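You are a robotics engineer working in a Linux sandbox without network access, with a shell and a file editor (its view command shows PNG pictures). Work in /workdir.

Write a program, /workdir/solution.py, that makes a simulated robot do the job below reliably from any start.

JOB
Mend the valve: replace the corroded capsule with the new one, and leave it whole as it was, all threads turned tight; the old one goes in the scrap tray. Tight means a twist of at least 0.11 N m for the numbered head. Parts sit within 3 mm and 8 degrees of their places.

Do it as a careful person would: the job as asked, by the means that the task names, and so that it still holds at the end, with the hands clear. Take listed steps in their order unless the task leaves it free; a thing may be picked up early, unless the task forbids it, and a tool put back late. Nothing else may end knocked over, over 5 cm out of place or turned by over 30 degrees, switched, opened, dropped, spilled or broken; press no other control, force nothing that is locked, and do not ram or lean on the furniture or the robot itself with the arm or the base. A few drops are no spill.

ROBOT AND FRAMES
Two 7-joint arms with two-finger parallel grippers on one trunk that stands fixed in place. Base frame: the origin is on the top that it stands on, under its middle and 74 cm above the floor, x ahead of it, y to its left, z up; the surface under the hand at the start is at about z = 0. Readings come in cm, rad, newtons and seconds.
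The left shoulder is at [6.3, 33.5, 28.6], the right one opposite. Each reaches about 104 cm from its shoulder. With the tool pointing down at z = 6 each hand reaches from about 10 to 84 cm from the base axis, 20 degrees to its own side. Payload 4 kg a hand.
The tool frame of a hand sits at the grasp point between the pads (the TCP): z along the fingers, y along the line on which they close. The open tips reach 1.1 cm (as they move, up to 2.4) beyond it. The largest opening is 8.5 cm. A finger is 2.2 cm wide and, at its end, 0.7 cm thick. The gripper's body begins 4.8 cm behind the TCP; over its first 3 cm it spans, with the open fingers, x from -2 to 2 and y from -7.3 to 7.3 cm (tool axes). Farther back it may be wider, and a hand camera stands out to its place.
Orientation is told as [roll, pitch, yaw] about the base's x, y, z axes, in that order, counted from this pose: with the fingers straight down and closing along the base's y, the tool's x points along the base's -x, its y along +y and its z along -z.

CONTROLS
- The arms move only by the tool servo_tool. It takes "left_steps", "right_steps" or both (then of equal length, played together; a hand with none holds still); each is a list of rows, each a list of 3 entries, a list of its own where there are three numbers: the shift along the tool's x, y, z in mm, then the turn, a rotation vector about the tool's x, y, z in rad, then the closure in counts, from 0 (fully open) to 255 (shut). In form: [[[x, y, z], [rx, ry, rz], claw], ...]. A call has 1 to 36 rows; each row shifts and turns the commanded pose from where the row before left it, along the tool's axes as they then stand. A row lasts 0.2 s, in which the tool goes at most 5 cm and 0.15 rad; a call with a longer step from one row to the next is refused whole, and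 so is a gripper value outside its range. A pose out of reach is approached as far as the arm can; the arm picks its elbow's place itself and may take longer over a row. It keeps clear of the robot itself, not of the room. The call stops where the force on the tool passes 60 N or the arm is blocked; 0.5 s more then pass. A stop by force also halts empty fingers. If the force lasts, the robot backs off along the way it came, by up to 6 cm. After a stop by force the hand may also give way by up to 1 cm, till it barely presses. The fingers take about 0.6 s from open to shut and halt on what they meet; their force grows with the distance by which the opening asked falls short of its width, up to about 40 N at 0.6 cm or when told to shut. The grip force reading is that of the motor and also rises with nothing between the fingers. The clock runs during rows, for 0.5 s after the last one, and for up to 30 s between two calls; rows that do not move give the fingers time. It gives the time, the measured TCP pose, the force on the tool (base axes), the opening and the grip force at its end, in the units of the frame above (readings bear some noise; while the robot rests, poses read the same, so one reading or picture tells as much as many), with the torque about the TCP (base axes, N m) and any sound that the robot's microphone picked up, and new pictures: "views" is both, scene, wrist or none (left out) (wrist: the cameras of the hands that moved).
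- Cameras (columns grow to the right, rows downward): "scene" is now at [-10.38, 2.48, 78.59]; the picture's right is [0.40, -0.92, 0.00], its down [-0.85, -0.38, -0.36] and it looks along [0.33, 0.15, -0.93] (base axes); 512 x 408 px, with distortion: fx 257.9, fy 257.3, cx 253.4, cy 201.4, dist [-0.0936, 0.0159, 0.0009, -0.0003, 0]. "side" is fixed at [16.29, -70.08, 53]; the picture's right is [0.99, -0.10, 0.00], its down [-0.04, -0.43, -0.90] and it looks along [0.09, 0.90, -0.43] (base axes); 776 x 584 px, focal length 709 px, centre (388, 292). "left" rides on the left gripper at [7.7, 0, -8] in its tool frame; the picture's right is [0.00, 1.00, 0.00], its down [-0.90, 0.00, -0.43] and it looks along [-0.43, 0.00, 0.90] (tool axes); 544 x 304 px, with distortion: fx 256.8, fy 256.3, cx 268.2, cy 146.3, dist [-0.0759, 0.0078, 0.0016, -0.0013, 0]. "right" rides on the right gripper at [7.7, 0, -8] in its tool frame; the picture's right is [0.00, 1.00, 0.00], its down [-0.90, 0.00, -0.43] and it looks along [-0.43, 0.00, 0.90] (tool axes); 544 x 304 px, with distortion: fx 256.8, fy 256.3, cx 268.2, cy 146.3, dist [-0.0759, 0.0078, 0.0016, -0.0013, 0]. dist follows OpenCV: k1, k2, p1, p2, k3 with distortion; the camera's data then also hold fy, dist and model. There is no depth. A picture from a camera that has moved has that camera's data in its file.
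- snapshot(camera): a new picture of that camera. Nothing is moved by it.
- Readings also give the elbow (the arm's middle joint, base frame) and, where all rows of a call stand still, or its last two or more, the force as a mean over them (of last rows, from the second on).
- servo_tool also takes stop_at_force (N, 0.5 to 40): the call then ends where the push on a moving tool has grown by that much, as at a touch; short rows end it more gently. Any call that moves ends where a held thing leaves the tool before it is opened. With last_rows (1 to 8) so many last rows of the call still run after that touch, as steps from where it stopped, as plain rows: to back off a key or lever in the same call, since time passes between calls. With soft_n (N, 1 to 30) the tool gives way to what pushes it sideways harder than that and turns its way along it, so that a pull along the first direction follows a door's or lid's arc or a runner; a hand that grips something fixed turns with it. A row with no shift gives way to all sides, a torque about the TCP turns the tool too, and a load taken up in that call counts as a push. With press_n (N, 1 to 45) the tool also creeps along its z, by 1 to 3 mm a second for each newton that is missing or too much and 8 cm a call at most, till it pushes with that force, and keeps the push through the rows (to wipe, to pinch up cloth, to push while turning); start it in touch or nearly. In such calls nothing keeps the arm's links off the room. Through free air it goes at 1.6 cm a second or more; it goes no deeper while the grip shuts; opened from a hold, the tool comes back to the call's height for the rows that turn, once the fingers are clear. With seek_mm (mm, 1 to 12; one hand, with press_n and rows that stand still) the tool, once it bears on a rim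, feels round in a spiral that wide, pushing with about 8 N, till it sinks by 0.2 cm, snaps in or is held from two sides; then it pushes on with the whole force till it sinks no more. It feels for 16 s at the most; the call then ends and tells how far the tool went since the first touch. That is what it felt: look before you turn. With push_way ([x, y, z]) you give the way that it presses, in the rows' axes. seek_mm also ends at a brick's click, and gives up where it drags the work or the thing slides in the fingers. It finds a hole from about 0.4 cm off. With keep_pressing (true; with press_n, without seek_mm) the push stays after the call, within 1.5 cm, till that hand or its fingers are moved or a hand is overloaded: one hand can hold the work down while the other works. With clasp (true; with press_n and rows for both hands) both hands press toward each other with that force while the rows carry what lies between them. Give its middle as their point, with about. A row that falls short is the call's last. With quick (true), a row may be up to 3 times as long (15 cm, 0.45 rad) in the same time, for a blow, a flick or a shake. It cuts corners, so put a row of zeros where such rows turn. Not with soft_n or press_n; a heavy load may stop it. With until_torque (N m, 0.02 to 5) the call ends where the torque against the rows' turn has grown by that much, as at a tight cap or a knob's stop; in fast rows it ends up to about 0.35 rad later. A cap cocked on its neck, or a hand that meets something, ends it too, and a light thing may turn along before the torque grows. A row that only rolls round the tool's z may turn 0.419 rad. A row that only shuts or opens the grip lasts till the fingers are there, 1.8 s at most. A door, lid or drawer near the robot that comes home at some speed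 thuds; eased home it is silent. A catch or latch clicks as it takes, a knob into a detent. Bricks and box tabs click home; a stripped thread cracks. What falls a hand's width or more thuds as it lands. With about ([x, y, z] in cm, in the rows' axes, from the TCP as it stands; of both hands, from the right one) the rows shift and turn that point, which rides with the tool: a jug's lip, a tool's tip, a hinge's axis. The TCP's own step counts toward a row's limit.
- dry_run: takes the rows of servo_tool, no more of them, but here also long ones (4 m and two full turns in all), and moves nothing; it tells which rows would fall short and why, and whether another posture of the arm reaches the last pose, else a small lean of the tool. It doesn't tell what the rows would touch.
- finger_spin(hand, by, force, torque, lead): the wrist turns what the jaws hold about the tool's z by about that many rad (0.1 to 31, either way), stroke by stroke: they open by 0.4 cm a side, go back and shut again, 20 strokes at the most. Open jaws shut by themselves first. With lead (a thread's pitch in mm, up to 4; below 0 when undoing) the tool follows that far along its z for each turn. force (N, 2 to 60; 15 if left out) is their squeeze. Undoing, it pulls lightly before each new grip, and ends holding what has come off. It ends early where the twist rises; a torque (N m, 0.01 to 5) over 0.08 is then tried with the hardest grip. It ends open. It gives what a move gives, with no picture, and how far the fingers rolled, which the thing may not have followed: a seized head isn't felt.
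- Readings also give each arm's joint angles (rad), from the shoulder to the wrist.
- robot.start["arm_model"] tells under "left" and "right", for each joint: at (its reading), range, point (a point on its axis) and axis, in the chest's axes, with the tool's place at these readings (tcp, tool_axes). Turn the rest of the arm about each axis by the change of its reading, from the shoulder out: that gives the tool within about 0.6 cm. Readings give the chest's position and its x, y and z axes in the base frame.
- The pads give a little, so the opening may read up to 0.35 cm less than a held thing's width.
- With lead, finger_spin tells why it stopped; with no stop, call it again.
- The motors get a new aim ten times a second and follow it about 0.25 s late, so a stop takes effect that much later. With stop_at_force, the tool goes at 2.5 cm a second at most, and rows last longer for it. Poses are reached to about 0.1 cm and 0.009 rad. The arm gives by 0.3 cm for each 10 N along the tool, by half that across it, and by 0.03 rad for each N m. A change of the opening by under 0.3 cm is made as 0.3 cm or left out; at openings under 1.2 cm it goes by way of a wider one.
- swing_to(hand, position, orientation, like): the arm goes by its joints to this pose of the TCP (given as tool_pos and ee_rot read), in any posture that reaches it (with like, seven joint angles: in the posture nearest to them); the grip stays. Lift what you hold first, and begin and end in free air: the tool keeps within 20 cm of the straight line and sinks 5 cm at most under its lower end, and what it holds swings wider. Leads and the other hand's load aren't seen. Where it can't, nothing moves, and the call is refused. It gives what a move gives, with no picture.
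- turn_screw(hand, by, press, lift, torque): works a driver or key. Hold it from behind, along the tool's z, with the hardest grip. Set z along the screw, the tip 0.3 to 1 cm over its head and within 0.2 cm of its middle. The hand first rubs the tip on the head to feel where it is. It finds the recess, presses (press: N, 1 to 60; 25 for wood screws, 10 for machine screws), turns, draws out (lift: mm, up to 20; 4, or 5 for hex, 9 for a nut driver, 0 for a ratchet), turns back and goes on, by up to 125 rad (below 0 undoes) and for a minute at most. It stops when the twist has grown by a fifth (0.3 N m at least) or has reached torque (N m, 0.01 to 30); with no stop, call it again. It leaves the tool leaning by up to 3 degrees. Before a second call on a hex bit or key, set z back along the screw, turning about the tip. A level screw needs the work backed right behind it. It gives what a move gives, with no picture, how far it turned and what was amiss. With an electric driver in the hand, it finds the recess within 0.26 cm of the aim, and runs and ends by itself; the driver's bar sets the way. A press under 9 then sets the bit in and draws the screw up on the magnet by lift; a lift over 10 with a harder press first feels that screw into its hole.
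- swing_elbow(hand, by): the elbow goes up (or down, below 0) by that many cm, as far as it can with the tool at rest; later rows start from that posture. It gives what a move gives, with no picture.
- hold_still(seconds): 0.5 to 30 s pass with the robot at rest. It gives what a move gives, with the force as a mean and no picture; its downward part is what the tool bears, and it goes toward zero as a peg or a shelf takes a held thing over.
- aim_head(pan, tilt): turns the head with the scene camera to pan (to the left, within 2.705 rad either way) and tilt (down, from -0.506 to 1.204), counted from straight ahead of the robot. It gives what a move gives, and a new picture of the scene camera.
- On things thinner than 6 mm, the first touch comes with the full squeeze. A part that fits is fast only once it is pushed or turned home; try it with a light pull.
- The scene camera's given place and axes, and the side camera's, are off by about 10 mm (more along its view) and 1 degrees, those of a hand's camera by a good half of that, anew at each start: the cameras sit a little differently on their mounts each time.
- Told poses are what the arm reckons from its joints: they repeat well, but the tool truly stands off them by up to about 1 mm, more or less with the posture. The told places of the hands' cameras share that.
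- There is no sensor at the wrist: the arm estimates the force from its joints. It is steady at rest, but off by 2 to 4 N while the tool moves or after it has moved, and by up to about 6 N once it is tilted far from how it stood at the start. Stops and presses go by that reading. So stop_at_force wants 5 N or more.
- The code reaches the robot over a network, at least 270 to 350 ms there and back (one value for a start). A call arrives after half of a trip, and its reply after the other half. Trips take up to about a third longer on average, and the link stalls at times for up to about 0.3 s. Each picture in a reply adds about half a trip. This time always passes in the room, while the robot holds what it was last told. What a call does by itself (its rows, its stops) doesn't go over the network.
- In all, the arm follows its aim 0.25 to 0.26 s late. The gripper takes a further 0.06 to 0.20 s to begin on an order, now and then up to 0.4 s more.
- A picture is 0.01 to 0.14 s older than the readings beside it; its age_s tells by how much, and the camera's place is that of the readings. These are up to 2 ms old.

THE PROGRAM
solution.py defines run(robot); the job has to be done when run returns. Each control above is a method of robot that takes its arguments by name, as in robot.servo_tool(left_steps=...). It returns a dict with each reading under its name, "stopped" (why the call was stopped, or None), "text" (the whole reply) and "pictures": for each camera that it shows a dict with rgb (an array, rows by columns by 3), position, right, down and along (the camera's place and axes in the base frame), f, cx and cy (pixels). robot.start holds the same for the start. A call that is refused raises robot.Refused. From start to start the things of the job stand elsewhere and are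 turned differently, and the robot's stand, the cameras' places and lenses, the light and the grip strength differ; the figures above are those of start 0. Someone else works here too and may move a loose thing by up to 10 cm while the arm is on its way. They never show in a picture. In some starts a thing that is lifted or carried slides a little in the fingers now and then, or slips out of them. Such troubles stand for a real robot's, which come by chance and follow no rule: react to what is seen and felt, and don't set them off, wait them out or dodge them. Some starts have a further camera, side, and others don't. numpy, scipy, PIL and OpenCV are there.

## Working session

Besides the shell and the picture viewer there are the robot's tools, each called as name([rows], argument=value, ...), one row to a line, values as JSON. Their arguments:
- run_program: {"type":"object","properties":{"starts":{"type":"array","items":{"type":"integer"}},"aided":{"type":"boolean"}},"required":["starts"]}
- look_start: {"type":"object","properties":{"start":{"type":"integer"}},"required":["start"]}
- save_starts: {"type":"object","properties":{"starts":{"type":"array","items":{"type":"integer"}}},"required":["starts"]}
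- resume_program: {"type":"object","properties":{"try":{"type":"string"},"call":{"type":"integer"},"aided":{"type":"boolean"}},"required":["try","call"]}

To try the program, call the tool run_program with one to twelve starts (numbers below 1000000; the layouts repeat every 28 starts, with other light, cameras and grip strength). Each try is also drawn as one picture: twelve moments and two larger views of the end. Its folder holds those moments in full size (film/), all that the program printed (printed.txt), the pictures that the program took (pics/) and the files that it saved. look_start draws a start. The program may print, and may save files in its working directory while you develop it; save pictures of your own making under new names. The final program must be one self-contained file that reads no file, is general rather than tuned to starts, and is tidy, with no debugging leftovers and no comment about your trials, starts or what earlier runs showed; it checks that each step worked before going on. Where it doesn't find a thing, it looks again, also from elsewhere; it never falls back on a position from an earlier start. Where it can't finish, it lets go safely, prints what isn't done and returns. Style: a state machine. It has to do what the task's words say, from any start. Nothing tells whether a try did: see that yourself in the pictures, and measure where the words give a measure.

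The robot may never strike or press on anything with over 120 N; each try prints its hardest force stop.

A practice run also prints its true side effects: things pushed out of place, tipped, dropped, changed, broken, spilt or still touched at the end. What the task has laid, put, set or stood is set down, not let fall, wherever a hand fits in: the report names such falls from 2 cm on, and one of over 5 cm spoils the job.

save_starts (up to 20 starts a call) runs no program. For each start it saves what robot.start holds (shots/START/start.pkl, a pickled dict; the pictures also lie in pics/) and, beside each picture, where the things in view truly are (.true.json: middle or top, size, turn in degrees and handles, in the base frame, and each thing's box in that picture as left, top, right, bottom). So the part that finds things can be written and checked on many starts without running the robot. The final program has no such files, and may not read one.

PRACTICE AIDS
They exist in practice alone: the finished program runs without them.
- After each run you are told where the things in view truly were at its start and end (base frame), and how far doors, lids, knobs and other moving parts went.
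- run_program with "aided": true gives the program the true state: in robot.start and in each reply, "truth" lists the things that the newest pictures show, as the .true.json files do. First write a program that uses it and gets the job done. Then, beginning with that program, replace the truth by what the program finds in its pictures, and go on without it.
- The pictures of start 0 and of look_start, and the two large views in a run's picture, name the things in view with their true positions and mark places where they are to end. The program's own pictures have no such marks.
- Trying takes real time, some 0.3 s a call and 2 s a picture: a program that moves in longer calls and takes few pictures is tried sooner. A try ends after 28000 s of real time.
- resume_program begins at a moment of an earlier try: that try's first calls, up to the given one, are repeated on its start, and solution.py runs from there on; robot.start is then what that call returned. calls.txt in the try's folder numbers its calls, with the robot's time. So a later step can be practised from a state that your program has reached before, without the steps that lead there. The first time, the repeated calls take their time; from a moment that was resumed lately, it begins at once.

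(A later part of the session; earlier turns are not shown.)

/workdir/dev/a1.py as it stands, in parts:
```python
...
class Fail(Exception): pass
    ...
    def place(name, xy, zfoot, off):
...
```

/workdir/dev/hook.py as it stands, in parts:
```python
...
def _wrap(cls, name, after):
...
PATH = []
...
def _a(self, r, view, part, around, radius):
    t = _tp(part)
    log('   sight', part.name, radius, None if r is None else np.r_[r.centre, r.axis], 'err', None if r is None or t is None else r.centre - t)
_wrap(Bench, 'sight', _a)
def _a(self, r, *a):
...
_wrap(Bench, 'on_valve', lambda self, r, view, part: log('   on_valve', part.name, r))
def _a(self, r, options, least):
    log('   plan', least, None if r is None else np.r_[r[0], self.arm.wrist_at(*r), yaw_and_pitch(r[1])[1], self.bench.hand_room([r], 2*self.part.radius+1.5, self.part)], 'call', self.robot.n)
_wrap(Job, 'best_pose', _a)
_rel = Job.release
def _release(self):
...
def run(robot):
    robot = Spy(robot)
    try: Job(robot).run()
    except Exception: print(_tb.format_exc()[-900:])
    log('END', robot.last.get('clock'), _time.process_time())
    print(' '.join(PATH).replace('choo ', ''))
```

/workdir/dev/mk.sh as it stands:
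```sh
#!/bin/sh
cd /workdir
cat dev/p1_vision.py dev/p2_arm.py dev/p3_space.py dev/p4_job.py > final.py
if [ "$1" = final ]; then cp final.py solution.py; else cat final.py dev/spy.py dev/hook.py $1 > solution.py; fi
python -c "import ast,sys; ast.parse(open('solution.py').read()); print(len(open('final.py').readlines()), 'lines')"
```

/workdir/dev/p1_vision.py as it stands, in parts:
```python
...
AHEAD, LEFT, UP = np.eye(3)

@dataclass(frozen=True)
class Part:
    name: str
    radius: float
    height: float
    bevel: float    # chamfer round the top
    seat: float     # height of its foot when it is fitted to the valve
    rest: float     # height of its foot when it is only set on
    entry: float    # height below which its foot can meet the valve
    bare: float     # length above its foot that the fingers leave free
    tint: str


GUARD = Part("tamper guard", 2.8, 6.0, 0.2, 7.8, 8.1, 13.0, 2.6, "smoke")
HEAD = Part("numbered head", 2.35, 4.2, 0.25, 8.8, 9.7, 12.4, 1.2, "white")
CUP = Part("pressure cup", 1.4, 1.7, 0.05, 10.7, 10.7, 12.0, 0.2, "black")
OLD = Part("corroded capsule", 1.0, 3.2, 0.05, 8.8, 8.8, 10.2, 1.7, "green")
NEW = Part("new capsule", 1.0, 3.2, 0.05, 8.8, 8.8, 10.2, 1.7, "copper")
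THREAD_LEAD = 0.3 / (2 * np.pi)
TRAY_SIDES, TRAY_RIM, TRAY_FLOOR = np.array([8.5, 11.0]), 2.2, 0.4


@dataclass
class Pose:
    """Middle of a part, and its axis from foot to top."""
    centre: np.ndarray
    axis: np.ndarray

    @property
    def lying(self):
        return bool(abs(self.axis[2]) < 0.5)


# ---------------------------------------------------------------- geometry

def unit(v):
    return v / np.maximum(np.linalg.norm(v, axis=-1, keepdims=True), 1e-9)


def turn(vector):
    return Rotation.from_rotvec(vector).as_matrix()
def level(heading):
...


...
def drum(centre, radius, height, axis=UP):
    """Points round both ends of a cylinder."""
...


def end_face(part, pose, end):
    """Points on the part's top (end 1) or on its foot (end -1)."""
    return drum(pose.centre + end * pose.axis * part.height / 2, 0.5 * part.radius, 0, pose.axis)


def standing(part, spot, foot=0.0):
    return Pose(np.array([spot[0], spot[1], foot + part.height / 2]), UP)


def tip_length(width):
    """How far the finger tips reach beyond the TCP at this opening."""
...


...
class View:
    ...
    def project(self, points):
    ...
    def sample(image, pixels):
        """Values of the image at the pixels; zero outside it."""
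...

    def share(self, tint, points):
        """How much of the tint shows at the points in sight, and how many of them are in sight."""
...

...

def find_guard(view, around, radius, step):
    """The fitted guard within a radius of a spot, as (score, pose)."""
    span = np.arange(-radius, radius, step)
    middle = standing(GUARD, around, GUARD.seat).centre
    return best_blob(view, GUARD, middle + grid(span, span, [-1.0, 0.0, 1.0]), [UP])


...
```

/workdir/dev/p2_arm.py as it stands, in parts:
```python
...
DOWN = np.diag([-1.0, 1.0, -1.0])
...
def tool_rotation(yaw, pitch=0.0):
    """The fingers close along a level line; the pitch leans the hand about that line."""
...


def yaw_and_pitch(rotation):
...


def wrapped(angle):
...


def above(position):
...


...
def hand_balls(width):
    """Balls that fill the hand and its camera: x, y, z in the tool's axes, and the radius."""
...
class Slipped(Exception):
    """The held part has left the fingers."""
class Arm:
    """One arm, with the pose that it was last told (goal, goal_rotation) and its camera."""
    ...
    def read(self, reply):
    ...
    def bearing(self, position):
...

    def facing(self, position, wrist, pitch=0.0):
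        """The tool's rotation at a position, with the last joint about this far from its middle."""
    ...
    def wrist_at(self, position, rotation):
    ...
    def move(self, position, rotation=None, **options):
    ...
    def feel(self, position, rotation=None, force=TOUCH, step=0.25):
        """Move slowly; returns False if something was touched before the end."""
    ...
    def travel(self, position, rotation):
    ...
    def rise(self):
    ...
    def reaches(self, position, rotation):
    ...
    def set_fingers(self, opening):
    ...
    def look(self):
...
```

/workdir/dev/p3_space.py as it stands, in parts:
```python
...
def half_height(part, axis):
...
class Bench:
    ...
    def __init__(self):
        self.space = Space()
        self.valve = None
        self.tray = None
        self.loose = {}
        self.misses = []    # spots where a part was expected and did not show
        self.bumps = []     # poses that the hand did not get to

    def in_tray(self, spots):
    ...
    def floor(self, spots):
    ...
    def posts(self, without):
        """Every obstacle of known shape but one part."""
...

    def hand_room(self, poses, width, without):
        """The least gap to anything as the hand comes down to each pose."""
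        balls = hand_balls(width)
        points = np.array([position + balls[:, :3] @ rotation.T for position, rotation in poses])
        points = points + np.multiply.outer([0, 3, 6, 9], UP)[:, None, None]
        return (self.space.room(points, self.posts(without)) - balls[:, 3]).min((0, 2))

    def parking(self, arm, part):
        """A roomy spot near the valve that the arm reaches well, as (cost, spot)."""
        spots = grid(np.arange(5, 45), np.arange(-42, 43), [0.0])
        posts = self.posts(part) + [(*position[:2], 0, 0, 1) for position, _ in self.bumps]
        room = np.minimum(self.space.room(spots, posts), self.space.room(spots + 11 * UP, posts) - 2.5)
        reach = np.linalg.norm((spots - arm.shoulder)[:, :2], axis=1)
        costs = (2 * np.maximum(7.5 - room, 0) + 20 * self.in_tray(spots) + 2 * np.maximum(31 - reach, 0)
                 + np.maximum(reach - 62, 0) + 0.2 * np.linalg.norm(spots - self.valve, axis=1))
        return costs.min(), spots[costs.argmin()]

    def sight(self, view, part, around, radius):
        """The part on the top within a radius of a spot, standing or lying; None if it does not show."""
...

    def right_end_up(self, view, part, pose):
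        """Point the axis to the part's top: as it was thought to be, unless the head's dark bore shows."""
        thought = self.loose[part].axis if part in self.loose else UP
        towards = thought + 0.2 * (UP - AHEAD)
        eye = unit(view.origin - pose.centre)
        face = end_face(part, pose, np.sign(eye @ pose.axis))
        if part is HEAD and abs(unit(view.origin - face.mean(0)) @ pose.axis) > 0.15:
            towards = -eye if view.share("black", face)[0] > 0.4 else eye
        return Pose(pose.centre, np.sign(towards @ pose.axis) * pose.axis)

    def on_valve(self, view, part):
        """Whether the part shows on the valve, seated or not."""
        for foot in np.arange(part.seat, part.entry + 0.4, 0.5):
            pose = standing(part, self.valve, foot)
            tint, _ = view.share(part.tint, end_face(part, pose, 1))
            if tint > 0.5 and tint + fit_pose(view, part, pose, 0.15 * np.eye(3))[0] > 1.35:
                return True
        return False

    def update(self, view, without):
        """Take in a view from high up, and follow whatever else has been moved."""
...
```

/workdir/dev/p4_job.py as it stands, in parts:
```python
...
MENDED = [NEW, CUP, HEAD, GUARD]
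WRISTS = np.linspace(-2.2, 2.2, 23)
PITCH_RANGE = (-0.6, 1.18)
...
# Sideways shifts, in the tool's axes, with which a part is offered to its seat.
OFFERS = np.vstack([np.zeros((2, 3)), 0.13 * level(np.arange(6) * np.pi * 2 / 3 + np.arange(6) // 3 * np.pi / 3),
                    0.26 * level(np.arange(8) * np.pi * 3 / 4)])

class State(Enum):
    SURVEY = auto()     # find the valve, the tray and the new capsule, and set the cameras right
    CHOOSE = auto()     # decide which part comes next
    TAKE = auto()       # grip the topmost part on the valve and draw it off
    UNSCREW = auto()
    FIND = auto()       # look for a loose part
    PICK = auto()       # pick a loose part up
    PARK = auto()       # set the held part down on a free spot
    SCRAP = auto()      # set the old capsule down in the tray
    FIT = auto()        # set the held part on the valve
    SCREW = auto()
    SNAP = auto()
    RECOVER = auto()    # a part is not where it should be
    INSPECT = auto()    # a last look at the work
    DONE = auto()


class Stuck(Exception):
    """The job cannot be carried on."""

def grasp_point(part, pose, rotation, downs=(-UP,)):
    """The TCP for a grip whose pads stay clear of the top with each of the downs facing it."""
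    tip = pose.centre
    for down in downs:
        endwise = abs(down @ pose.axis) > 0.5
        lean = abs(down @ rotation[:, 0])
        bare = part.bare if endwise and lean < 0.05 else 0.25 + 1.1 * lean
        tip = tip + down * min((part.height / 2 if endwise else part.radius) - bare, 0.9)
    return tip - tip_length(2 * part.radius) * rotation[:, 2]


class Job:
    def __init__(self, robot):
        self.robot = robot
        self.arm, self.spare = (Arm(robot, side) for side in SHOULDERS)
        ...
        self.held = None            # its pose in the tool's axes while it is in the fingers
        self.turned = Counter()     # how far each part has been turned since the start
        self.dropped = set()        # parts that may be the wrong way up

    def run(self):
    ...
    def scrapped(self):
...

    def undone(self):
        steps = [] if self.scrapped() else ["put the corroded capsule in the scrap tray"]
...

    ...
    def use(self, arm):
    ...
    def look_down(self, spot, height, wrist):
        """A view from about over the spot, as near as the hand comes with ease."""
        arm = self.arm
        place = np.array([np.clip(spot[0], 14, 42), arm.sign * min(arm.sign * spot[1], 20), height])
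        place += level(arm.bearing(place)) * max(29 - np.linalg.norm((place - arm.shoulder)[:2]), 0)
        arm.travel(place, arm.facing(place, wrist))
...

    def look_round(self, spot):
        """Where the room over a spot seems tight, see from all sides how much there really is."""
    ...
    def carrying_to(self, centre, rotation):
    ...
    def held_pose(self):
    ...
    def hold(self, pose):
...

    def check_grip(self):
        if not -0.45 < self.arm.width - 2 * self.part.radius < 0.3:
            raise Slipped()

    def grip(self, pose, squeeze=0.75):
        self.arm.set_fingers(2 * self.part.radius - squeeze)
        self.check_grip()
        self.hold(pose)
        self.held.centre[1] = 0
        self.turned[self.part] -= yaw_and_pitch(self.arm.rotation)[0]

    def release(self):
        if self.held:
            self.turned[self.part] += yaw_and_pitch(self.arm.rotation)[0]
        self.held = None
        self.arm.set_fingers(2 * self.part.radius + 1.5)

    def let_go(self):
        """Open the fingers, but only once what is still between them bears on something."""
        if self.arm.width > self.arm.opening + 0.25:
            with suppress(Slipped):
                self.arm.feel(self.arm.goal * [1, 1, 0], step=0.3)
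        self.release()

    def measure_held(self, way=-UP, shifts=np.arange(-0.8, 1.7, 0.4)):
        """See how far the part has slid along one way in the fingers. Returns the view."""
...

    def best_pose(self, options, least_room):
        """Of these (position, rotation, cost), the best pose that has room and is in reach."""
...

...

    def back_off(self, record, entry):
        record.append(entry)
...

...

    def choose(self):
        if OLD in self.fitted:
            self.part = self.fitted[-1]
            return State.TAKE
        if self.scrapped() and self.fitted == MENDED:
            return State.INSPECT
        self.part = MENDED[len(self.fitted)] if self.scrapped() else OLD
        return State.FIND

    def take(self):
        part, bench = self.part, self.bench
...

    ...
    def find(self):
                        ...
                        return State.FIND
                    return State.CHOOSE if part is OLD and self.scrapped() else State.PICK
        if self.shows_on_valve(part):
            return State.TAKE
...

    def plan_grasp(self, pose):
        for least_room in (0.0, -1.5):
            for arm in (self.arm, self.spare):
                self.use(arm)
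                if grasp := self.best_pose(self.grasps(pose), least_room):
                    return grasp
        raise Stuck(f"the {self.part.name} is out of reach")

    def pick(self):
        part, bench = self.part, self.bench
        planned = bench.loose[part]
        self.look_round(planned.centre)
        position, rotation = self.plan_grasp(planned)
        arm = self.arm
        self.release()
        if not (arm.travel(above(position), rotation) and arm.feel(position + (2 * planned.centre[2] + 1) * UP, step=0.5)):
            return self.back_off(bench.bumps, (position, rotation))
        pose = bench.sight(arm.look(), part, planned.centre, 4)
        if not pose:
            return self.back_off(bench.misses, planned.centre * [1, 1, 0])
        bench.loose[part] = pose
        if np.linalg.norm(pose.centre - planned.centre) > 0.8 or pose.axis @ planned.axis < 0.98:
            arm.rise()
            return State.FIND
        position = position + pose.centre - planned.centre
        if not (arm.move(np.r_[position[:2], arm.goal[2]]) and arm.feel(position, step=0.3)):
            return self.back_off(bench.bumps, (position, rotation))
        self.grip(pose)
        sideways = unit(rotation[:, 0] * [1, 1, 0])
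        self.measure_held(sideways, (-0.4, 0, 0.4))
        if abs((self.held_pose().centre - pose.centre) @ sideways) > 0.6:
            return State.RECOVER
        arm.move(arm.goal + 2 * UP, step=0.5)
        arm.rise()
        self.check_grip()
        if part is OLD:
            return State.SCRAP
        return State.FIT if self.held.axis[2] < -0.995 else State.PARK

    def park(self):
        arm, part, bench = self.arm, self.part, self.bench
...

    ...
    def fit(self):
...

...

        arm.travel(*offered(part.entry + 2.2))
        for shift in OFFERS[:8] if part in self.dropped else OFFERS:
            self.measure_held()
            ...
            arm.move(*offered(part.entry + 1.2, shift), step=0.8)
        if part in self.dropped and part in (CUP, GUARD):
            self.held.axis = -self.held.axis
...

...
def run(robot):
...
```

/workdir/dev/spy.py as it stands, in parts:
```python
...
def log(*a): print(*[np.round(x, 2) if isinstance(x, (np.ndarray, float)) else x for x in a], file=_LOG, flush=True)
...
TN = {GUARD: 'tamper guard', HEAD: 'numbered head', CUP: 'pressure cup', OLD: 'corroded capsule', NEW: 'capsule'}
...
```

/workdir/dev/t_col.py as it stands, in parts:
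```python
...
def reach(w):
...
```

View /workdir/v/a.png

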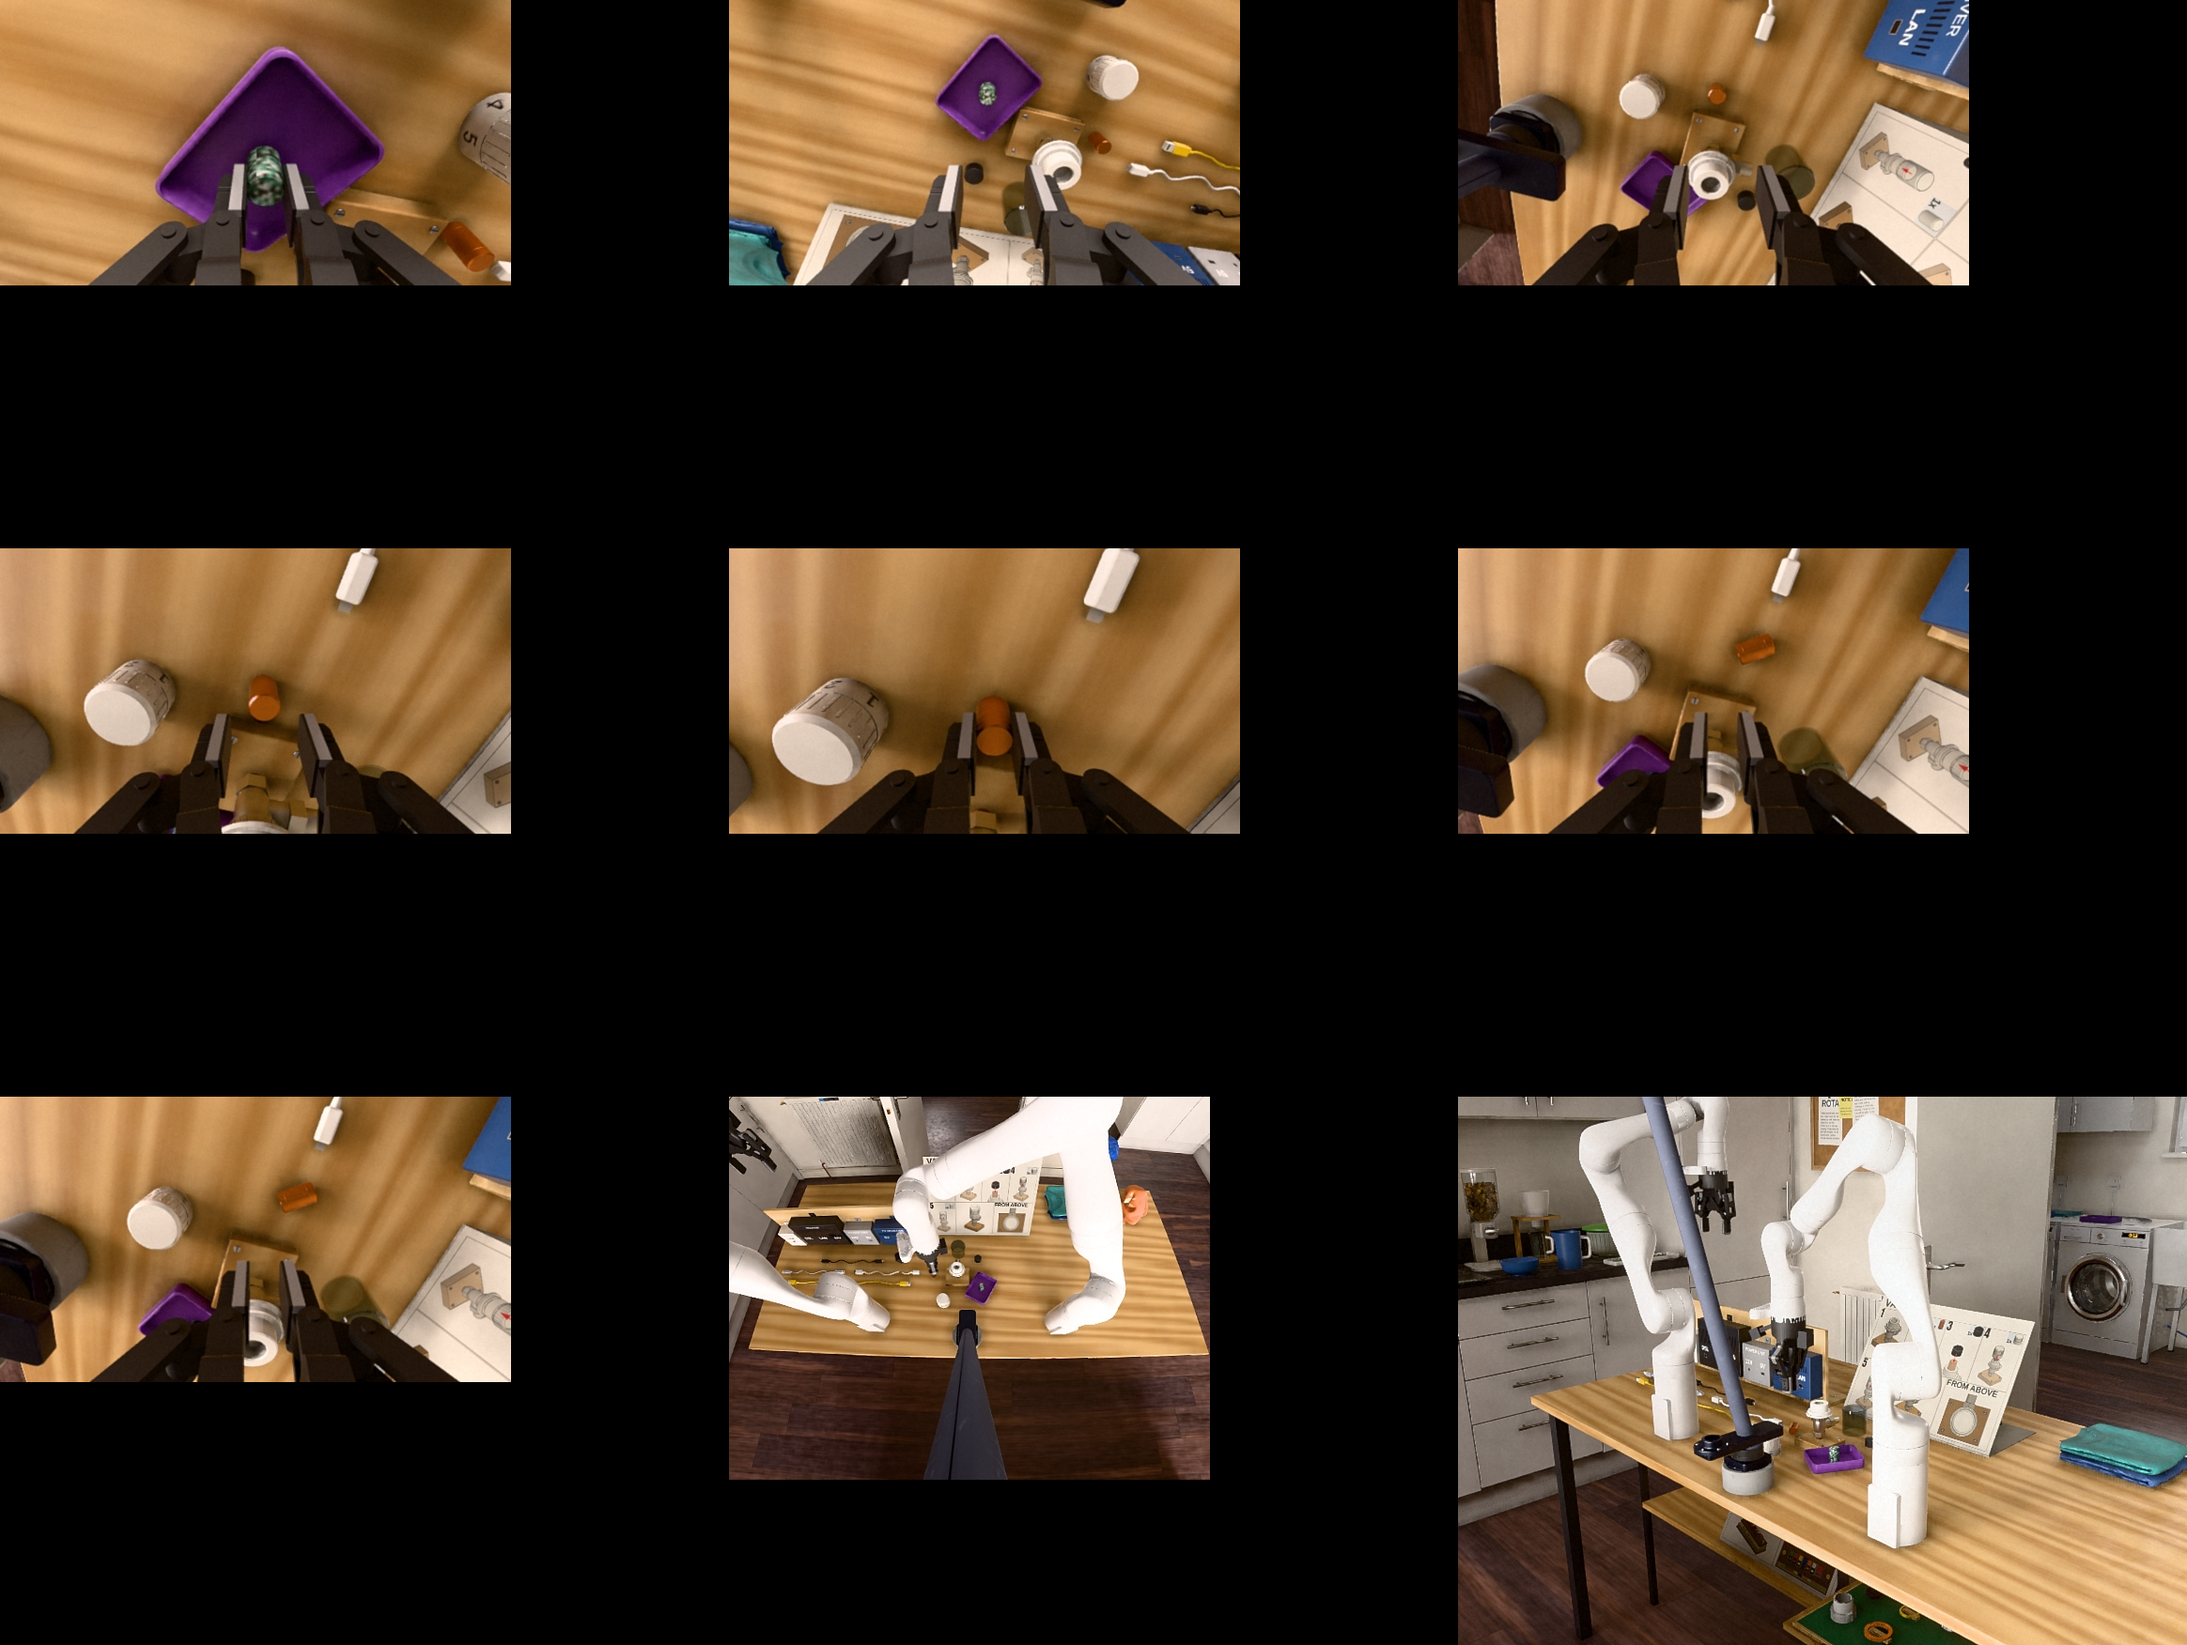

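```bash
cd /workdir && cat > dev/ed.py <<'E'
p1, p2, p3, p4 = ('/workdir/dev/'+n for n in ('p1_vision.py', 'p2_arm.py', 'p3_space.py', 'p4_job.py'))
def sub(f, a, b, n=1):
    s = open(f).read(); assert s.count(a) >= 1, (f, a); assert n != 1 or s.count(a) == 1, (f, a, s.count(a)); open(f, 'w').write(s.replace(a, b))
def between(f, a, b, new):
    s = open(f).read(); assert s.count(a) == 1, (f, a, s.count(a)); i = s.index(a); j = s.index(b, i+len(a)); open(f, 'w').write(s[:i]+new+s[j:])
E
cd dev && python - <<'E'
from ed import *
# ---- space
between(p3, '    def hand_room(', '    def parking(', '''    def hand_room(self, grasps, without):
        """The least gap to anything as the open hand comes down to each grasp."""
        balls = np.array([hand_balls(grasp.gauge + grasp.play) for grasp in grasps])
        points = np.array([grasp.position + ball[:, :3] @ grasp.rotation.T for grasp, ball in zip(grasps, balls)])
        points = points + np.multiply.outer([0, 1, 3, 6, 9], UP)[:, None, None]
        return (self.space.room(points, self.posts(without)) - balls[..., 3]).min((0, 2))

''')
sub(p3, '''        self.bumps = []     # poses that the hand did not get to''', '''        self.bumps = []     # poses at which the hand met something, or that it did not get to''')
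between(p3, '    def right_end_up(', '    def on_valve(', '''    def right_end_up(self, view, part, pose):
        """Point the axis to the part's top: as it was thought to be, unless an end shows whether it is open."""
        thought = self.loose[part].axis if part in self.loose else UP
        towards = thought + 0.2 * (UP - AHEAD)
        near = np.sign((view.origin - pose.centre) @ pose.axis) * pose.axis
        face = pose.centre + near * part.height / 2
        if part in (HEAD, CUP) and unit(view.origin - face) @ near > 0.3:
            towards = -near if hollow(view, part, face, near) else near
        return Pose(pose.centre, np.sign(towards @ pose.axis) * pose.axis)

''')
sub(p1, '''def find_guard(''', '''def hollow(view, part, face, axis):
    """Whether this end of the part shows a bore that is darker than its rim."""
    rings = [view.project(drum(face, share * part.radius, 0, axis)) for share in (0.4, 0.88)]
    bore, rim = (np.median(view.sample(view.rgb, ring)) + 4 for ring in rings)
    return bore < 0.6 * rim


def find_guard(''')
between(p1, 'def end_face(', 'def standing(', '')
sub(p3, 'view.share(part.tint, end_face(part, pose, 1))', 'view.share(part.tint, drum(pose.centre + UP * part.height / 2, part.radius / 2, 0))')
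# ---- job
between(p4, 'OFFERS = ', '\n\n\nclass State', '''OFFERS = np.vstack([np.zeros(3), 0.16 * level(np.pi / 3 * np.array([0, 2, 4, 1, 3, 5])),
                    0.3 * level(np.arange(10) * np.pi * 3 / 5)])''')
between(p4, 'def grasp_point(', 'class Job:', '''@dataclass
class Grasp:
    position: np.ndarray
    rotation: np.ndarray
    gauge: float        # width of the part between the pads
    play: float = 1.5   # how much wider the open fingers stand
    cost: float = 0.0


def grasp_point(part, pose, rotation, downs=(-UP,), depth=0.9):
    """The TCP for a grip whose tips go at most the depth past the part's middle,
    and stay clear of the top with each of the downs facing it."""
    tip = pose.centre
    for down in downs:
        upright = abs(down @ pose.axis) > 0.5
        lean = abs(down @ rotation[:, 0])
        bare = part.bare if upright and lean < 0.05 else 0.25 + 1.1 * lean
        tip = tip + down * min((part.height / 2 if upright else part.radius) - bare, depth)
    return tip - tip_length(gauge_of(part, pose, rotation)) * rotation[:, 2]


def gauge_of(part, pose, rotation):
    return part.height if abs(pose.axis @ rotation[:, 1]) > 0.5 else 2 * part.radius


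def grasps(part, pose, bearing):
    """Ways to grip a loose part. Those that let it be fitted at once, or be turned upright, cost least."""
    askew = part is not OLD and pose.axis[2] < 0.5
    if pose.lying:
        heading = np.arctan2(pose.axis[1], pose.axis[0])
        sides = [(heading + half, depth, cost) for half in (0, np.pi) for depth, cost in ((0.9, 0), (0.35, 1.5))]
        ends = [(heading + quarter, 1.6 - part.radius, 2) for quarter in (-np.pi / 2, np.pi / 2)]
    else:
        sides, ends = [(bearing + np.pi + wrist, 0.9, 0) for wrist in WRISTS], []
    ways = [(yaw, pitch, [-UP], depth, cost + 2 * abs(pitch) + 2 * (pitch != 0) + 6 * askew)
            for yaw, depth, cost in sides + ends for pitch in (0, 0.2, -0.2, 0.35, -0.35, 0.55, 0.8)]
    ways += [(yaw, pitch, [-UP, down], depth, cost) for yaw, depth, cost in sides if askew
             for pitch, down in ((1.05, -level(yaw)), (-0.45, level(yaw))) if down @ pose.axis < 0.5]
    for yaw, pitch, downs, depth, cost in ways:
        rotation = tool_rotation(yaw, pitch)
        position, gauge = grasp_point(part, pose, rotation, downs, depth), gauge_of(part, pose, rotation)
        yield Grasp(position, rotation, gauge, 1.5, cost)
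        yield Grasp(position, rotation, gauge, 0.7, cost + 1.5)


''')
sub(p4, '''        self.turned = Counter() ''', '''        self.gauge = 0.0            # its width between the pads
        self.turned = Counter() ''')
sub(p4, '''    def undone(self):''', '''    def due(self):
        """The part whose turn it is."""
        if OLD in self.fitted:
            return self.fitted[-1]
        if not self.scrapped():
            return OLD
        return next((part for part in MENDED if part not in self.fitted), None)

    def undone(self):''')
between(p4, '    def check_grip(', '    def let_go(', '''    def check_grip(self):
        if not -0.45 < self.arm.width - self.gauge < 0.3:
            raise Slipped()

    def grip(self, pose, squeeze=0.75):
        self.arm.set_fingers(self.gauge - squeeze)
        self.check_grip()
        self.hold(pose)
        self.held.centre[1] = 0
        self.turned[self.part] -= yaw_and_pitch(self.arm.rotation)[0]

    def open_for(self, gauge, play=1.5):
        self.gauge = gauge
        self.arm.set_fingers(gauge + play)

    def release(self):
        if self.held:
            self.turned[self.part] += yaw_and_pitch(self.arm.rotation)[0]
        self.held = None
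        self.open_for(self.gauge)

''')
between(p4, '    def best_pose(', '    def back_off(', '''    def best_grasp(self, options, least_room):
        """The best of these grasps that has room and is in reach."""
        arm, ranked = self.arm, []
        for grasp, room in zip(options, self.bench.hand_room(options, self.part)):
            wrist = arm.wrist_at(grasp.position, grasp.rotation)
            bumps = sum(np.linalg.norm((place - grasp.position)[:2]) < 3 and place[2] > grasp.position[2] - 0.1
                        and np.linalg.norm(rotation - grasp.rotation) < 0.9 for place, rotation in self.bench.bumps)
            strain = 3 * max(1.2 - room, 0) + 0.3 * max(3 - room, 0) + 0.25 * abs(wrist - arm.ease)
            if room > least_room and abs(wrist) < 2.3:
                ranked.append((grasp.cost + strain + 6 * bumps, grasp))
        ranked.sort(key=lambda entry: entry[0])
        return next((grasp for _, grasp in ranked[:80] if arm.reaches(grasp.position, grasp.rotation)), None)

    def set_down(self, spot, still_free):
        """Set the held part on the spot, as near to upright as the grip allows. Returns whether it is there."""
        arm, part, bench = self.arm, self.part, self.bench
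        lean = np.arctan2(self.held.axis[0], -self.held.axis[2]) if abs(self.held.axis[1]) < 0.5 else 0.0
        pitches = [wrapped(lean + quarters * np.pi / 2) for quarters in (0, 1, -1, 2)]
        pitch = next(pitch for pitch in pitches if PITCH_RANGE[0] < pitch < PITCH_RANGE[1])
        centre = spot + UP * (bench.floor(spot) + half_height(part, tool_rotation(0, pitch) @ self.held.axis))
        options = [Grasp(*self.carrying_to(centre, arm.facing(spot, wrist, pitch)), self.gauge) for wrist in WRISTS]
        target = self.best_grasp(options, -1.0)
        if target and arm.travel(above(target.position), target.rotation):
            bench.update(self.measure_held(), part)
            if not still_free():
                return False
            position, _ = self.carrying_to(centre, target.rotation)
            touched = arm.feel(position + 0.8 * UP, step=0.5) and not arm.feel(position - 0.9 * UP)
            self.check_grip()
            if touched and arm.position[2] < position[2] + 0.6:
                bench.loose[part] = Pose(centre, self.held_pose().axis)
                self.release()
                arm.rise()
                return True
        self.back_off(bench.bumps, (above(spot), target.rotation if target else DOWN))
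        return False

''')
between(p4, '    def choose(self):', '    def take(self):', '''    def choose(self):
        self.part = self.due()
        if self.part is None:
            return State.INSPECT
        return State.TAKE if self.part in self.fitted else State.FIND

''')
sub(p4, '''        arm = self.arm
        self.release()
        position, rotation = self.at_valve''', '''        arm = self.arm
        self.open_for(2 * part.radius)
        position, rotation = self.at_valve''')
sub(p4, '''                    return State.CHOOSE if part is OLD and self.scrapped() else State.PICK
''', '''                    misplaced = part is not OLD and bench.in_tray(seen.centre)
                    return State.PICK if part is self.due() or misplaced else State.CHOOSE
''')
between(p4, '    def plan_grasp(', '    def park(', '''    def plan_grasp(self, pose):
        for least_room in (-0.1, -1.5):
            for arm in (self.arm, self.spare):
                self.use(arm)
                if grasp := self.best_grasp(list(grasps(self.part, pose, arm.bearing(pose.centre))), least_room):
                    return grasp
        raise Stuck(f"the {self.part.name} is out of reach")

    def pick(self):
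        part, bench = self.part, self.bench
        planned = bench.loose[part]
        self.look_round(planned.centre)
        grasp = self.plan_grasp(planned)
        arm, rotation = self.arm, grasp.rotation
        self.open_for(grasp.gauge)
        hover = grasp.position + (2 * planned.centre[2] + 1) * UP
        if not (arm.travel(above(hover), rotation) and arm.feel(hover, step=0.5)):
            return self.back_off(bench.bumps, (above(hover), rotation))
        pose = bench.sight(arm.look(), part, planned.centre, 4)
        if not pose:
            return self.back_off(bench.misses, planned.centre * [1, 1, 0])
        bench.loose[part] = pose
        if np.linalg.norm(pose.centre - planned.centre) > 0.8 or pose.axis @ planned.axis < 0.98:
            arm.rise()
            return State.FIND
        position = grasp.position + pose.centre - planned.centre
        self.open_for(grasp.gauge, grasp.play)
        arm.move(np.r_[position[:2], arm.goal[2]])
        if not arm.feel(position, step=0.3):
            if arm.position[2] > position[2] + 0.5:
                return self.back_off(bench.bumps, (arm.position, rotation))
            arm.move(arm.goal + 0.1 * UP)
        self.grip(pose)
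        sideways = unit(rotation[:, 0] * [1, 1, 0])
        self.measure_held(sideways, (-0.4, 0, 0.4))
        if abs((self.held_pose().centre - pose.centre) @ sideways) > 0.6:
            return State.RECOVER
        arm.move(arm.goal + 2 * UP, step=0.5)
        arm.rise()
        self.check_grip()
        if part is OLD:
            return State.SCRAP
        return State.FIT if part is self.due() and self.held.axis[2] < -0.995 else State.PARK

''')
sub(p4, 'for shift in OFFERS[:8] if part in self.dropped else OFFERS:', 'for shift in OFFERS:')
sub(p4, "if part in self.dropped and part in (CUP, GUARD):", "if part in self.dropped and part is GUARD:")
h = '/workdir/dev/hook.py'
between(h, 'def _a(self, r, options, least):', '_rel = ', '''def _a(self, r, options, least):
    log('   plan', least, None if r is None else np.r_[r.position, self.arm.wrist_at(r.position, r.rotation), yaw_and_pitch(r.rotation)[1], r.gauge, r.play, self.bench.hand_room([r], self.part)], 'call', self.robot.n)
_wrap(Job, 'best_grasp', _a)
''')
sub(h, "else r.centre - t)\n", "else r.centre - t, 'tilt', TR.get(TN[part], {}).get('tilt'))\n")
sub(h, "    try: Job(robot).run()", "    global JOB; JOB = Job(robot)\n    try: JOB.run()")
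E
cat > drop.py <<'E'


# ======== development only: deliberate drops
import random as _random
_RNG = _random.Random(); _DROPS = Counter(); _follow = Arm.follow; P_DROP = 0.35
def _dropping(self, poses, step=4.0, angle=0.13, **limits):
    job = JOB
    key = job.part, OLD in job.fitted or job.part is OLD
    carrying = job.held and job.part not in job.fitted and PATH[-1][:4] in ('park', 'scra', 'fit')
    rows = self.rows(poses, step, angle)
    if carrying and self.goal[2] > 20 and len(rows) > 3 and _DROPS[key] < 1 and _RNG.random() < (P_DROP if len(poses) > 1 else .3):
        _DROPS[key] += 1
        k = _RNG.randrange(1, min(len(rows)-1, 30 if len(poses) > 1 else 18))
        rows = rows[:k+2]
        for r in rows[k:]: r[2] = max(0, r[2]-55)
        self.read(self.robot.servo_tool(**{f"{self.side}_steps": rows}))
        self.goal, self.goal_rotation = self.position, self.rotation
        self.opening = self.width
        log('   DROP', job.part.name, self.position); PATH.append('DROP')
        raise Slipped()
    return _follow(self, poses, step, angle, **limits)
Arm.follow = _dropping
E
cd .. && sh dev/mk.sh dev/drop.py
```

```text
1235 lines
```

run_program(starts=[1,2,3,6,8,9,10,11], aided=true)

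```text
start 1: the program ran to its end; ended at 982 s after 400 calls; force stops 0; side effects: none; picture: runs/027_start1/film.png
truly, at the start (base frame, cm): capsule middle [36.3, -7.0, 1.6], turned -63.0 degrees; numbered head middle [23.0, -6.0, 10.9], turned -90.0 degrees; tamper guard middle [23.0, -6.0, 10.8], turned -90.0 degrees; scrap top [26.3, -20.0, 0.4], turned -62.0 degrees; folded teal t-shirt middle [60.8, -55.0, 3.1], turned 1.0 degrees; folded blue t-shirt middle [60.5, -55.9, 1.0], turned -1.0 degrees; leaflet middle [54.0, -12.3, 13.3], turned -80.0 degrees; white lead plug middle [24.8, 10.6, 0.7], turned -180.0 degrees
truly, at the end (base frame, cm): capsule middle [23.0, -6.1, 10.4], turned 101.0 degrees; pressure cup middle [22.2, -14.0, 0.9], turned -39.0 degrees; numbered head middle [16.0, 4.0, 2.1], turned -168.0 degrees; tamper guard middle [13.3, -10.7, 2.8], turned 126.0 degrees; corroded capsule middle [24.4, -23.7, 1.4], turned -25.0 degrees; scrap top [26.3, -20.2, 0.4], turned -62.0 degrees; grey lead plug middle [24.8, 42.3, 0.7], turned 180.0 degrees
Stopped: step FIND keeps failing. Not done: fit the pressure cup; fit the numbered head; fit the tamper guard.
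surv take park DROP reco:tam find:tam take unsc park take park DROP reco:pre find:pre take scra find:new pick fit DROP reco:new find:new find:new pick park find:new pick find:new find:new pick park find:new pick fit find:pre pick fit DROP reco:pre find:pre pick find:pre pick find:pre pick find:pre pick find:pre pick find:pre pick find:pre pick find:pre pick find:pre pick find:pre pick find:pre pick find:pre pick find:pre pick

start 2: the program ran to its end; ended at 1202 s after 942 calls; force stops 0; side effects: none; picture: runs/027_start2/film.png
truly, at the start (base frame, cm): capsule middle [32.1, -21.7, 1.6], turned -125.0 degrees; numbered head middle [23.0, -11.0, 10.9], turned -90.0 degrees; tamper guard middle [23.0, -11.0, 10.8], turned -90.0 degrees; scrap top [11.1, -13.2, 0.4], turned 45.0 degrees; leaflet middle [61.4, -5.7, 13.3], turned -90.0 degrees; white lead plug middle [24.8, 5.6, 0.7], turned -180.0 degrees
truly, at the end (base frame, cm): capsule middle [23.0, -11.1, 10.4], turned -130.0 degrees; pressure cup middle [14.1, -33.0, 1.4], turned -10.0 degrees; numbered head middle [47.9, -3.3, 2.3], turned -73.0 degrees; tamper guard middle [23.0, -26.0, 3.0], turned -95.0 degrees; corroded capsule middle [11.0, -13.4, 2.0], turned -105.0 degrees; scrap top [11.1, -13.2, 0.4], turned 45.0 degrees
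Stopped: step FIND keeps failing. Not done: fit the pressure cup; fit the numbered head; fit the tamper guard.
surv take park take unsc park DROP reco:num find:num find:num take park DROP reco:pre find:pre take scra find:new pick fit find:pre pick find:pre pick find:pre pick park find:pre pick find:pre pick park DROP reco:pre find:pre find:pre pick find:pre pick find:pre pick find:pre find:pre pick find:pre pick find:pre pick find:pre pick

start 3: the program ran to its end; ended at 1274 s after 578 calls; force stops 0; side effects: none; picture: runs/027_start3/film.png
truly, at the start (base frame, cm): capsule middle [15.5, 10.9, 1.6], turned 171.0 degrees; numbered head middle [23.0, 9.0, 10.9], turned -90.0 degrees; tamper guard middle [23.0, 9.0, 10.8], turned -90.0 degrees; scrap top [24.8, -5.5, 0.4], turned -78.0 degrees; leaflet middle [53.4, 1.2, 13.3], turned -89.0 degrees; scrap tray middle [24.8, -5.5, 1.1], turned -78.0 degrees; black lead plug middle [29.6, 41.4, 0.7], turned 180.0 degrees; white lead plug middle [24.8, 48.5, 0.7], turned 0.0 degrees; white lead middle [24.6, 37.0, 0.3]; white lead plug middle [24.8, 25.6, 0.7], turned -180.0 degrees; yellow lead plug middle [20.0, 29.7, 0.7], turned 180.0 degrees
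truly, at the end (base frame, cm): capsule middle [23.0, 9.0, 10.4], turned 127.0 degrees; pressure cup middle [23.0, 9.1, 11.6], turned -55.0 degrees; numbered head middle [36.0, 3.3, 2.3], turned -170.0 degrees; tamper guard middle [7.0, 14.1, 3.0], turned -35.0 degrees; corroded capsule middle [24.7, -5.6, 2.0], turned -79.0 degrees; scrap top [24.6, -5.7, 0.4], turned -77.0 degrees; grey lead plug middle [24.8, 57.3, 0.7], turned 180.0 degrees; white lead plug middle [24.8, 48.5, 0.7], turned 0.0 degrees; black lead plug middle [29.6, 41.4, 0.7], turned 180.0 degrees
Stopped: step FIND keeps failing. Not done: fit the numbered head; fit the tamper guard.
surv take park take unsc park DROP reco:num find:num take park DROP reco:pre find:pre find:pre take scra find:new pick fit find:pre pick park DROP reco:pre find:pre pick park find:pre pick find:pre pick find:pre pick find:pre pick park find:pre pick fit find:num pick park find:num pick park find:num pick park find:num pick park find:num pick park DROP reco:num find:num pick find:num pick park find:num pick park find:num pick find:num pick find:num pick find:num pick find:num pick park find:num pick park choo

start 6: the program ran to its end; ended at 1175 s after 602 calls; force stops 0; side effects: rv old was dropped, not set down; picture: runs/027_start6/film.png
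truly, at the start (base frame, cm): capsule middle [14.1, 5.9, 1.6], turned -123.0 degrees; numbered head middle [23.0, -1.0, 10.9], turned -90.0 degrees; tamper guard middle [23.0, -1.0, 10.8], turned -90.0 degrees; scrap top [34.5, -7.9, 0.4], turned -99.0 degrees; leaflet middle [55.4, -10.7, 13.3], turned -92.0 degrees; white lead plug middle [24.8, 15.6, 0.7], turned -180.0 degrees; black lead plug middle [29.6, 31.4, 0.7], turned 180.0 degrees; white lead middle [24.6, 27.0, 0.3]; scrap tray middle [34.5, -7.9, 1.1], turned -99.0 degrees; yellow lead plug middle [20.0, 19.7, 0.7], turned 180.0 degrees; folded teal t-shirt middle [60.8, -50.0, 3.1], turned 1.0 degrees; white lead plug middle [24.8, 38.5, 0.7], turned 0.0 degrees; folded blue t-shirt middle [60.5, -50.9, 1.0], turned -1.0 degrees
truly, at the end (base frame, cm): capsule middle [23.0, -1.1, 10.4], turned -147.0 degrees; numbered head middle [23.0, -1.0, 10.9], turned -101.0 degrees; tamper guard middle [21.0, -25.7, 2.8], turned -141.0 degrees; corroded capsule middle [34.9, -8.2, 2.0], turned -92.0 degrees; scrap top [34.5, -7.9, 0.4], turned -99.0 degrees; grey lead plug middle [24.8, 47.3, 0.7], turned 180.0 degrees
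Stopped: step FIND keeps failing. Not done: fit the tamper guard.
surv take park DROP reco:tam find:tam find:tam take unsc park take park take scra DROP reco:cor find:cor find:new pick fit find:pre pick fit find:num pick fit DROP reco:num find:num pick fit scre find:tam pick find:tam pick find:tam pick fit park DROP reco:tam find:tam pick park find:tam pick park find:tam pick park find:tam pick park find:tam pick park find:tam pick park find:tam pick park find:tam pick park find:tam pick find:tam

start 8: the program ran to its end; ended at 658 s after 218 calls; force stops 0; side effects: none; picture: runs/027_start8/film.png
truly, at the start (base frame, cm): capsule middle [22.1, 8.7, 1.6], turned 53.0 degrees; numbered head middle [23.0, -1.0, 10.9], turned -90.0 degrees; tamper guard middle [23.0, -1.0, 10.8], turned -90.0 degrees; scrap top [16.7, -14.0, 0.4], turned -81.0 degrees; leaflet middle [57.0, -8.4, 13.3], turned -84.0 degrees; folded teal t-shirt middle [60.8, -50.0, 3.1], turned 1.0 degrees; folded blue t-shirt middle [60.5, -50.9, 1.0], turned -1.0 degrees; white lead plug middle [24.8, 15.6, 0.7], turned -180.0 degrees; yellow lead plug middle [20.0, 19.7, 0.7], turned 180.0 degrees; white lead middle [24.6, 27.0, 0.3]; black lead plug middle [29.6, 31.4, 0.7], turned 180.0 degrees
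truly, at the end (base frame, cm): capsule middle [22.1, 8.7, 1.6], turned 53.0 degrees; numbered head middle [23.0, -1.0, 10.9], turned -90.0 degrees; tamper guard middle [14.2, -15.3, 3.9], turned -51.0 degrees; scrap top [16.6, -14.1, 0.4], turned -80.0 degrees; grey lead plug middle [24.8, 47.3, 0.7], turned 180.0 degrees
Stopped: the tamper guard is not to be seen. Not done: put the corroded capsule in the scrap tray; fit the new capsule; fit the pressure cup; fit the numbered head; fit the tamper guard.
surv take park DROP reco:tam find:tam find:tam pick find:tam pick find:tam pick find:tam

start 9: the program ran to its end; ended at 278 s after 103 calls; force stops 0; side effects: rv guard on the floor; picture: runs/027_start9/film.png
truly, at the start (base frame, cm): capsule middle [32.9, 18.0, 1.6], turned -135.0 degrees; numbered head middle [18.4, 5.7, 10.9], turned 135.0 degrees; tamper guard middle [18.4, 5.7, 10.8], turned 135.0 degrees; scrap top [14.2, -5.5, 0.4], turned 73.0 degrees; yellow lead plug middle [35.2, -6.9, 0.7], turned 45.0 degrees; white lead plug middle [28.8, -7.3, 0.7], turned 45.0 degrees; white lead middle [37.0, -15.3, 0.3]; black lead plug middle [36.6, -21.9, 0.7], turned 45.0 degrees; white lead plug middle [45.1, -23.6, 0.7], turned -135.0 degrees; scrap tray middle [14.2, -5.5, 1.1], turned 73.0 degrees; grey lead plug middle [51.3, -29.8, 0.7], turned 45.0 degrees
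truly, at the end (base frame, cm): capsule middle [32.9, 18.0, 1.6], turned -135.0 degrees; numbered head middle [18.4, 5.7, 10.9], turned 135.0 degrees; tamper guard middle [54.7, -1.2, -71.2], turned 112.0 degrees; scrap top [14.2, -5.5, 0.4], turned 73.0 degrees
Stopped: the tamper guard is not to be seen. Not done: put the corroded capsule in the scrap tray; fit the new capsule; fit the pressure cup; fit the numbered head; fit the tamper guard.
surv take park DROP reco:tam find:tam

start 10: the program ran to its end; ended at 1420 s after 826 calls; force stops 5, the hardest at 112 N; side effects: none; picture: runs/027_start10/film.png
truly, at the start (base frame, cm): capsule middle [29.0, 6.9, 1.6], turned 43.0 degrees; numbered head middle [23.0, -1.0, 10.9], turned -90.0 degrees; tamper guard middle [23.0, -1.0, 10.8], turned -90.0 degrees; scrap top [21.1, -16.6, 0.4], turned -82.0 degrees; white lead plug middle [24.8, 15.6, 0.7], turned -180.0 degrees; black lead plug middle [29.6, 31.4, 0.7], turned 180.0 degrees; white lead middle [24.6, 27.0, 0.3]; leaflet middle [50.1, -11.0, 13.3], turned -107.0 degrees; yellow lead plug middle [20.0, 19.7, 0.7], turned 180.0 degrees; white lead plug middle [24.8, 38.5, 0.7], turned 0.0 degrees; scrap tray middle [21.1, -16.6, 1.1], turned -82.0 degrees
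truly, at the end (base frame, cm): capsule middle [23.0, -0.9, 10.4], turned 133.0 degrees; pressure cup middle [26.9, 30.5, 0.9], turned 37.0 degrees; numbered head middle [12.5, -10.0, 2.1], turned -169.0 degrees; tamper guard middle [-2.1, -12.8, 2.8], turned -166.0 degrees; corroded capsule middle [21.3, -16.6, 2.0], turned -77.0 degrees; scrap top [21.1, -16.6, 0.4], turned -82.0 degrees; grey lead plug middle [24.8, 47.3, 0.7], turned 180.0 degrees
Stopped: step FIND keeps failing. Not done: fit the pressure cup; fit the numbered head; fit the tamper guard.
surv take park DROP reco:tam find:tam find:tam take unsc park DROP reco:num find:num take park DROP reco:pre find:pre take scra find:new pick fit DROP reco:new find:new find:new pick park find:new pick park find:new pick park find:new pick fit find:pre pick park find:pre pick park DROP reco:pre find:pre find:pre find:pre pick find:pre pick find:pre pick find:pre find:pre pick park park reco:pre find:pre find:pre pick find:pre pick reco:pre find:pre pick find:pre pick reco:pre

start 11: the program ran to its end; ended at 733 s after 266 calls; force stops 0; side effects: none; picture: runs/027_start11/film.png
truly, at the start (base frame, cm): capsule middle [14.2, -7.4, 1.6], turned -80.0 degrees; numbered head middle [23.0, 4.0, 10.9], turned -90.0 degrees; tamper guard middle [23.0, 4.0, 10.8], turned -90.0 degrees; scrap top [26.8, -9.3, 0.4], turned -70.0 degrees; leaflet middle [53.0, -3.9, 13.3], turned -98.0 degrees; white lead plug middle [24.8, 20.6, 0.7], turned -180.0 degrees; scrap tray middle [26.8, -9.3, 1.1], turned -70.0 degrees; black lead plug middle [29.6, 36.4, 0.7], turned -180.0 degrees; yellow lead plug middle [20.0, 24.7, 0.7], turned -180.0 degrees; white lead middle [24.6, 32.0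, 0.3]
truly, at the end (base frame, cm): capsule middle [23.0, 3.9, 10.4], turned -165.0 degrees; pressure cup middle [28.4, 3.4, 0.9], turned 23.0 degrees; numbered head middle [20.1, 16.0, 2.1], turned -39.0 degrees; tamper guard middle [11.9, 14.0, 3.0], turned -39.0 degrees; corroded capsule middle [26.7, -9.3, 2.0], turned -129.0 degrees; scrap top [26.8, -9.3, 0.4], turned -70.0 degrees; grey lead plug middle [24.8, 52.3, 0.7], turned -180.0 degrees; white lead plug middle [24.8, 43.5, 0.7], turned 0.0 degrees
Stopped: the pressure cup is out of reach. Not done: fit the pressure cup; fit the numbered head; fit the tamper guard.
surv take park take unsc park take park DROP reco:pre find:pre take scra find:new pick find:new find:new pick park find:new pick fit find:pre pick find:pre pick find:pre pick find:pre pick
```

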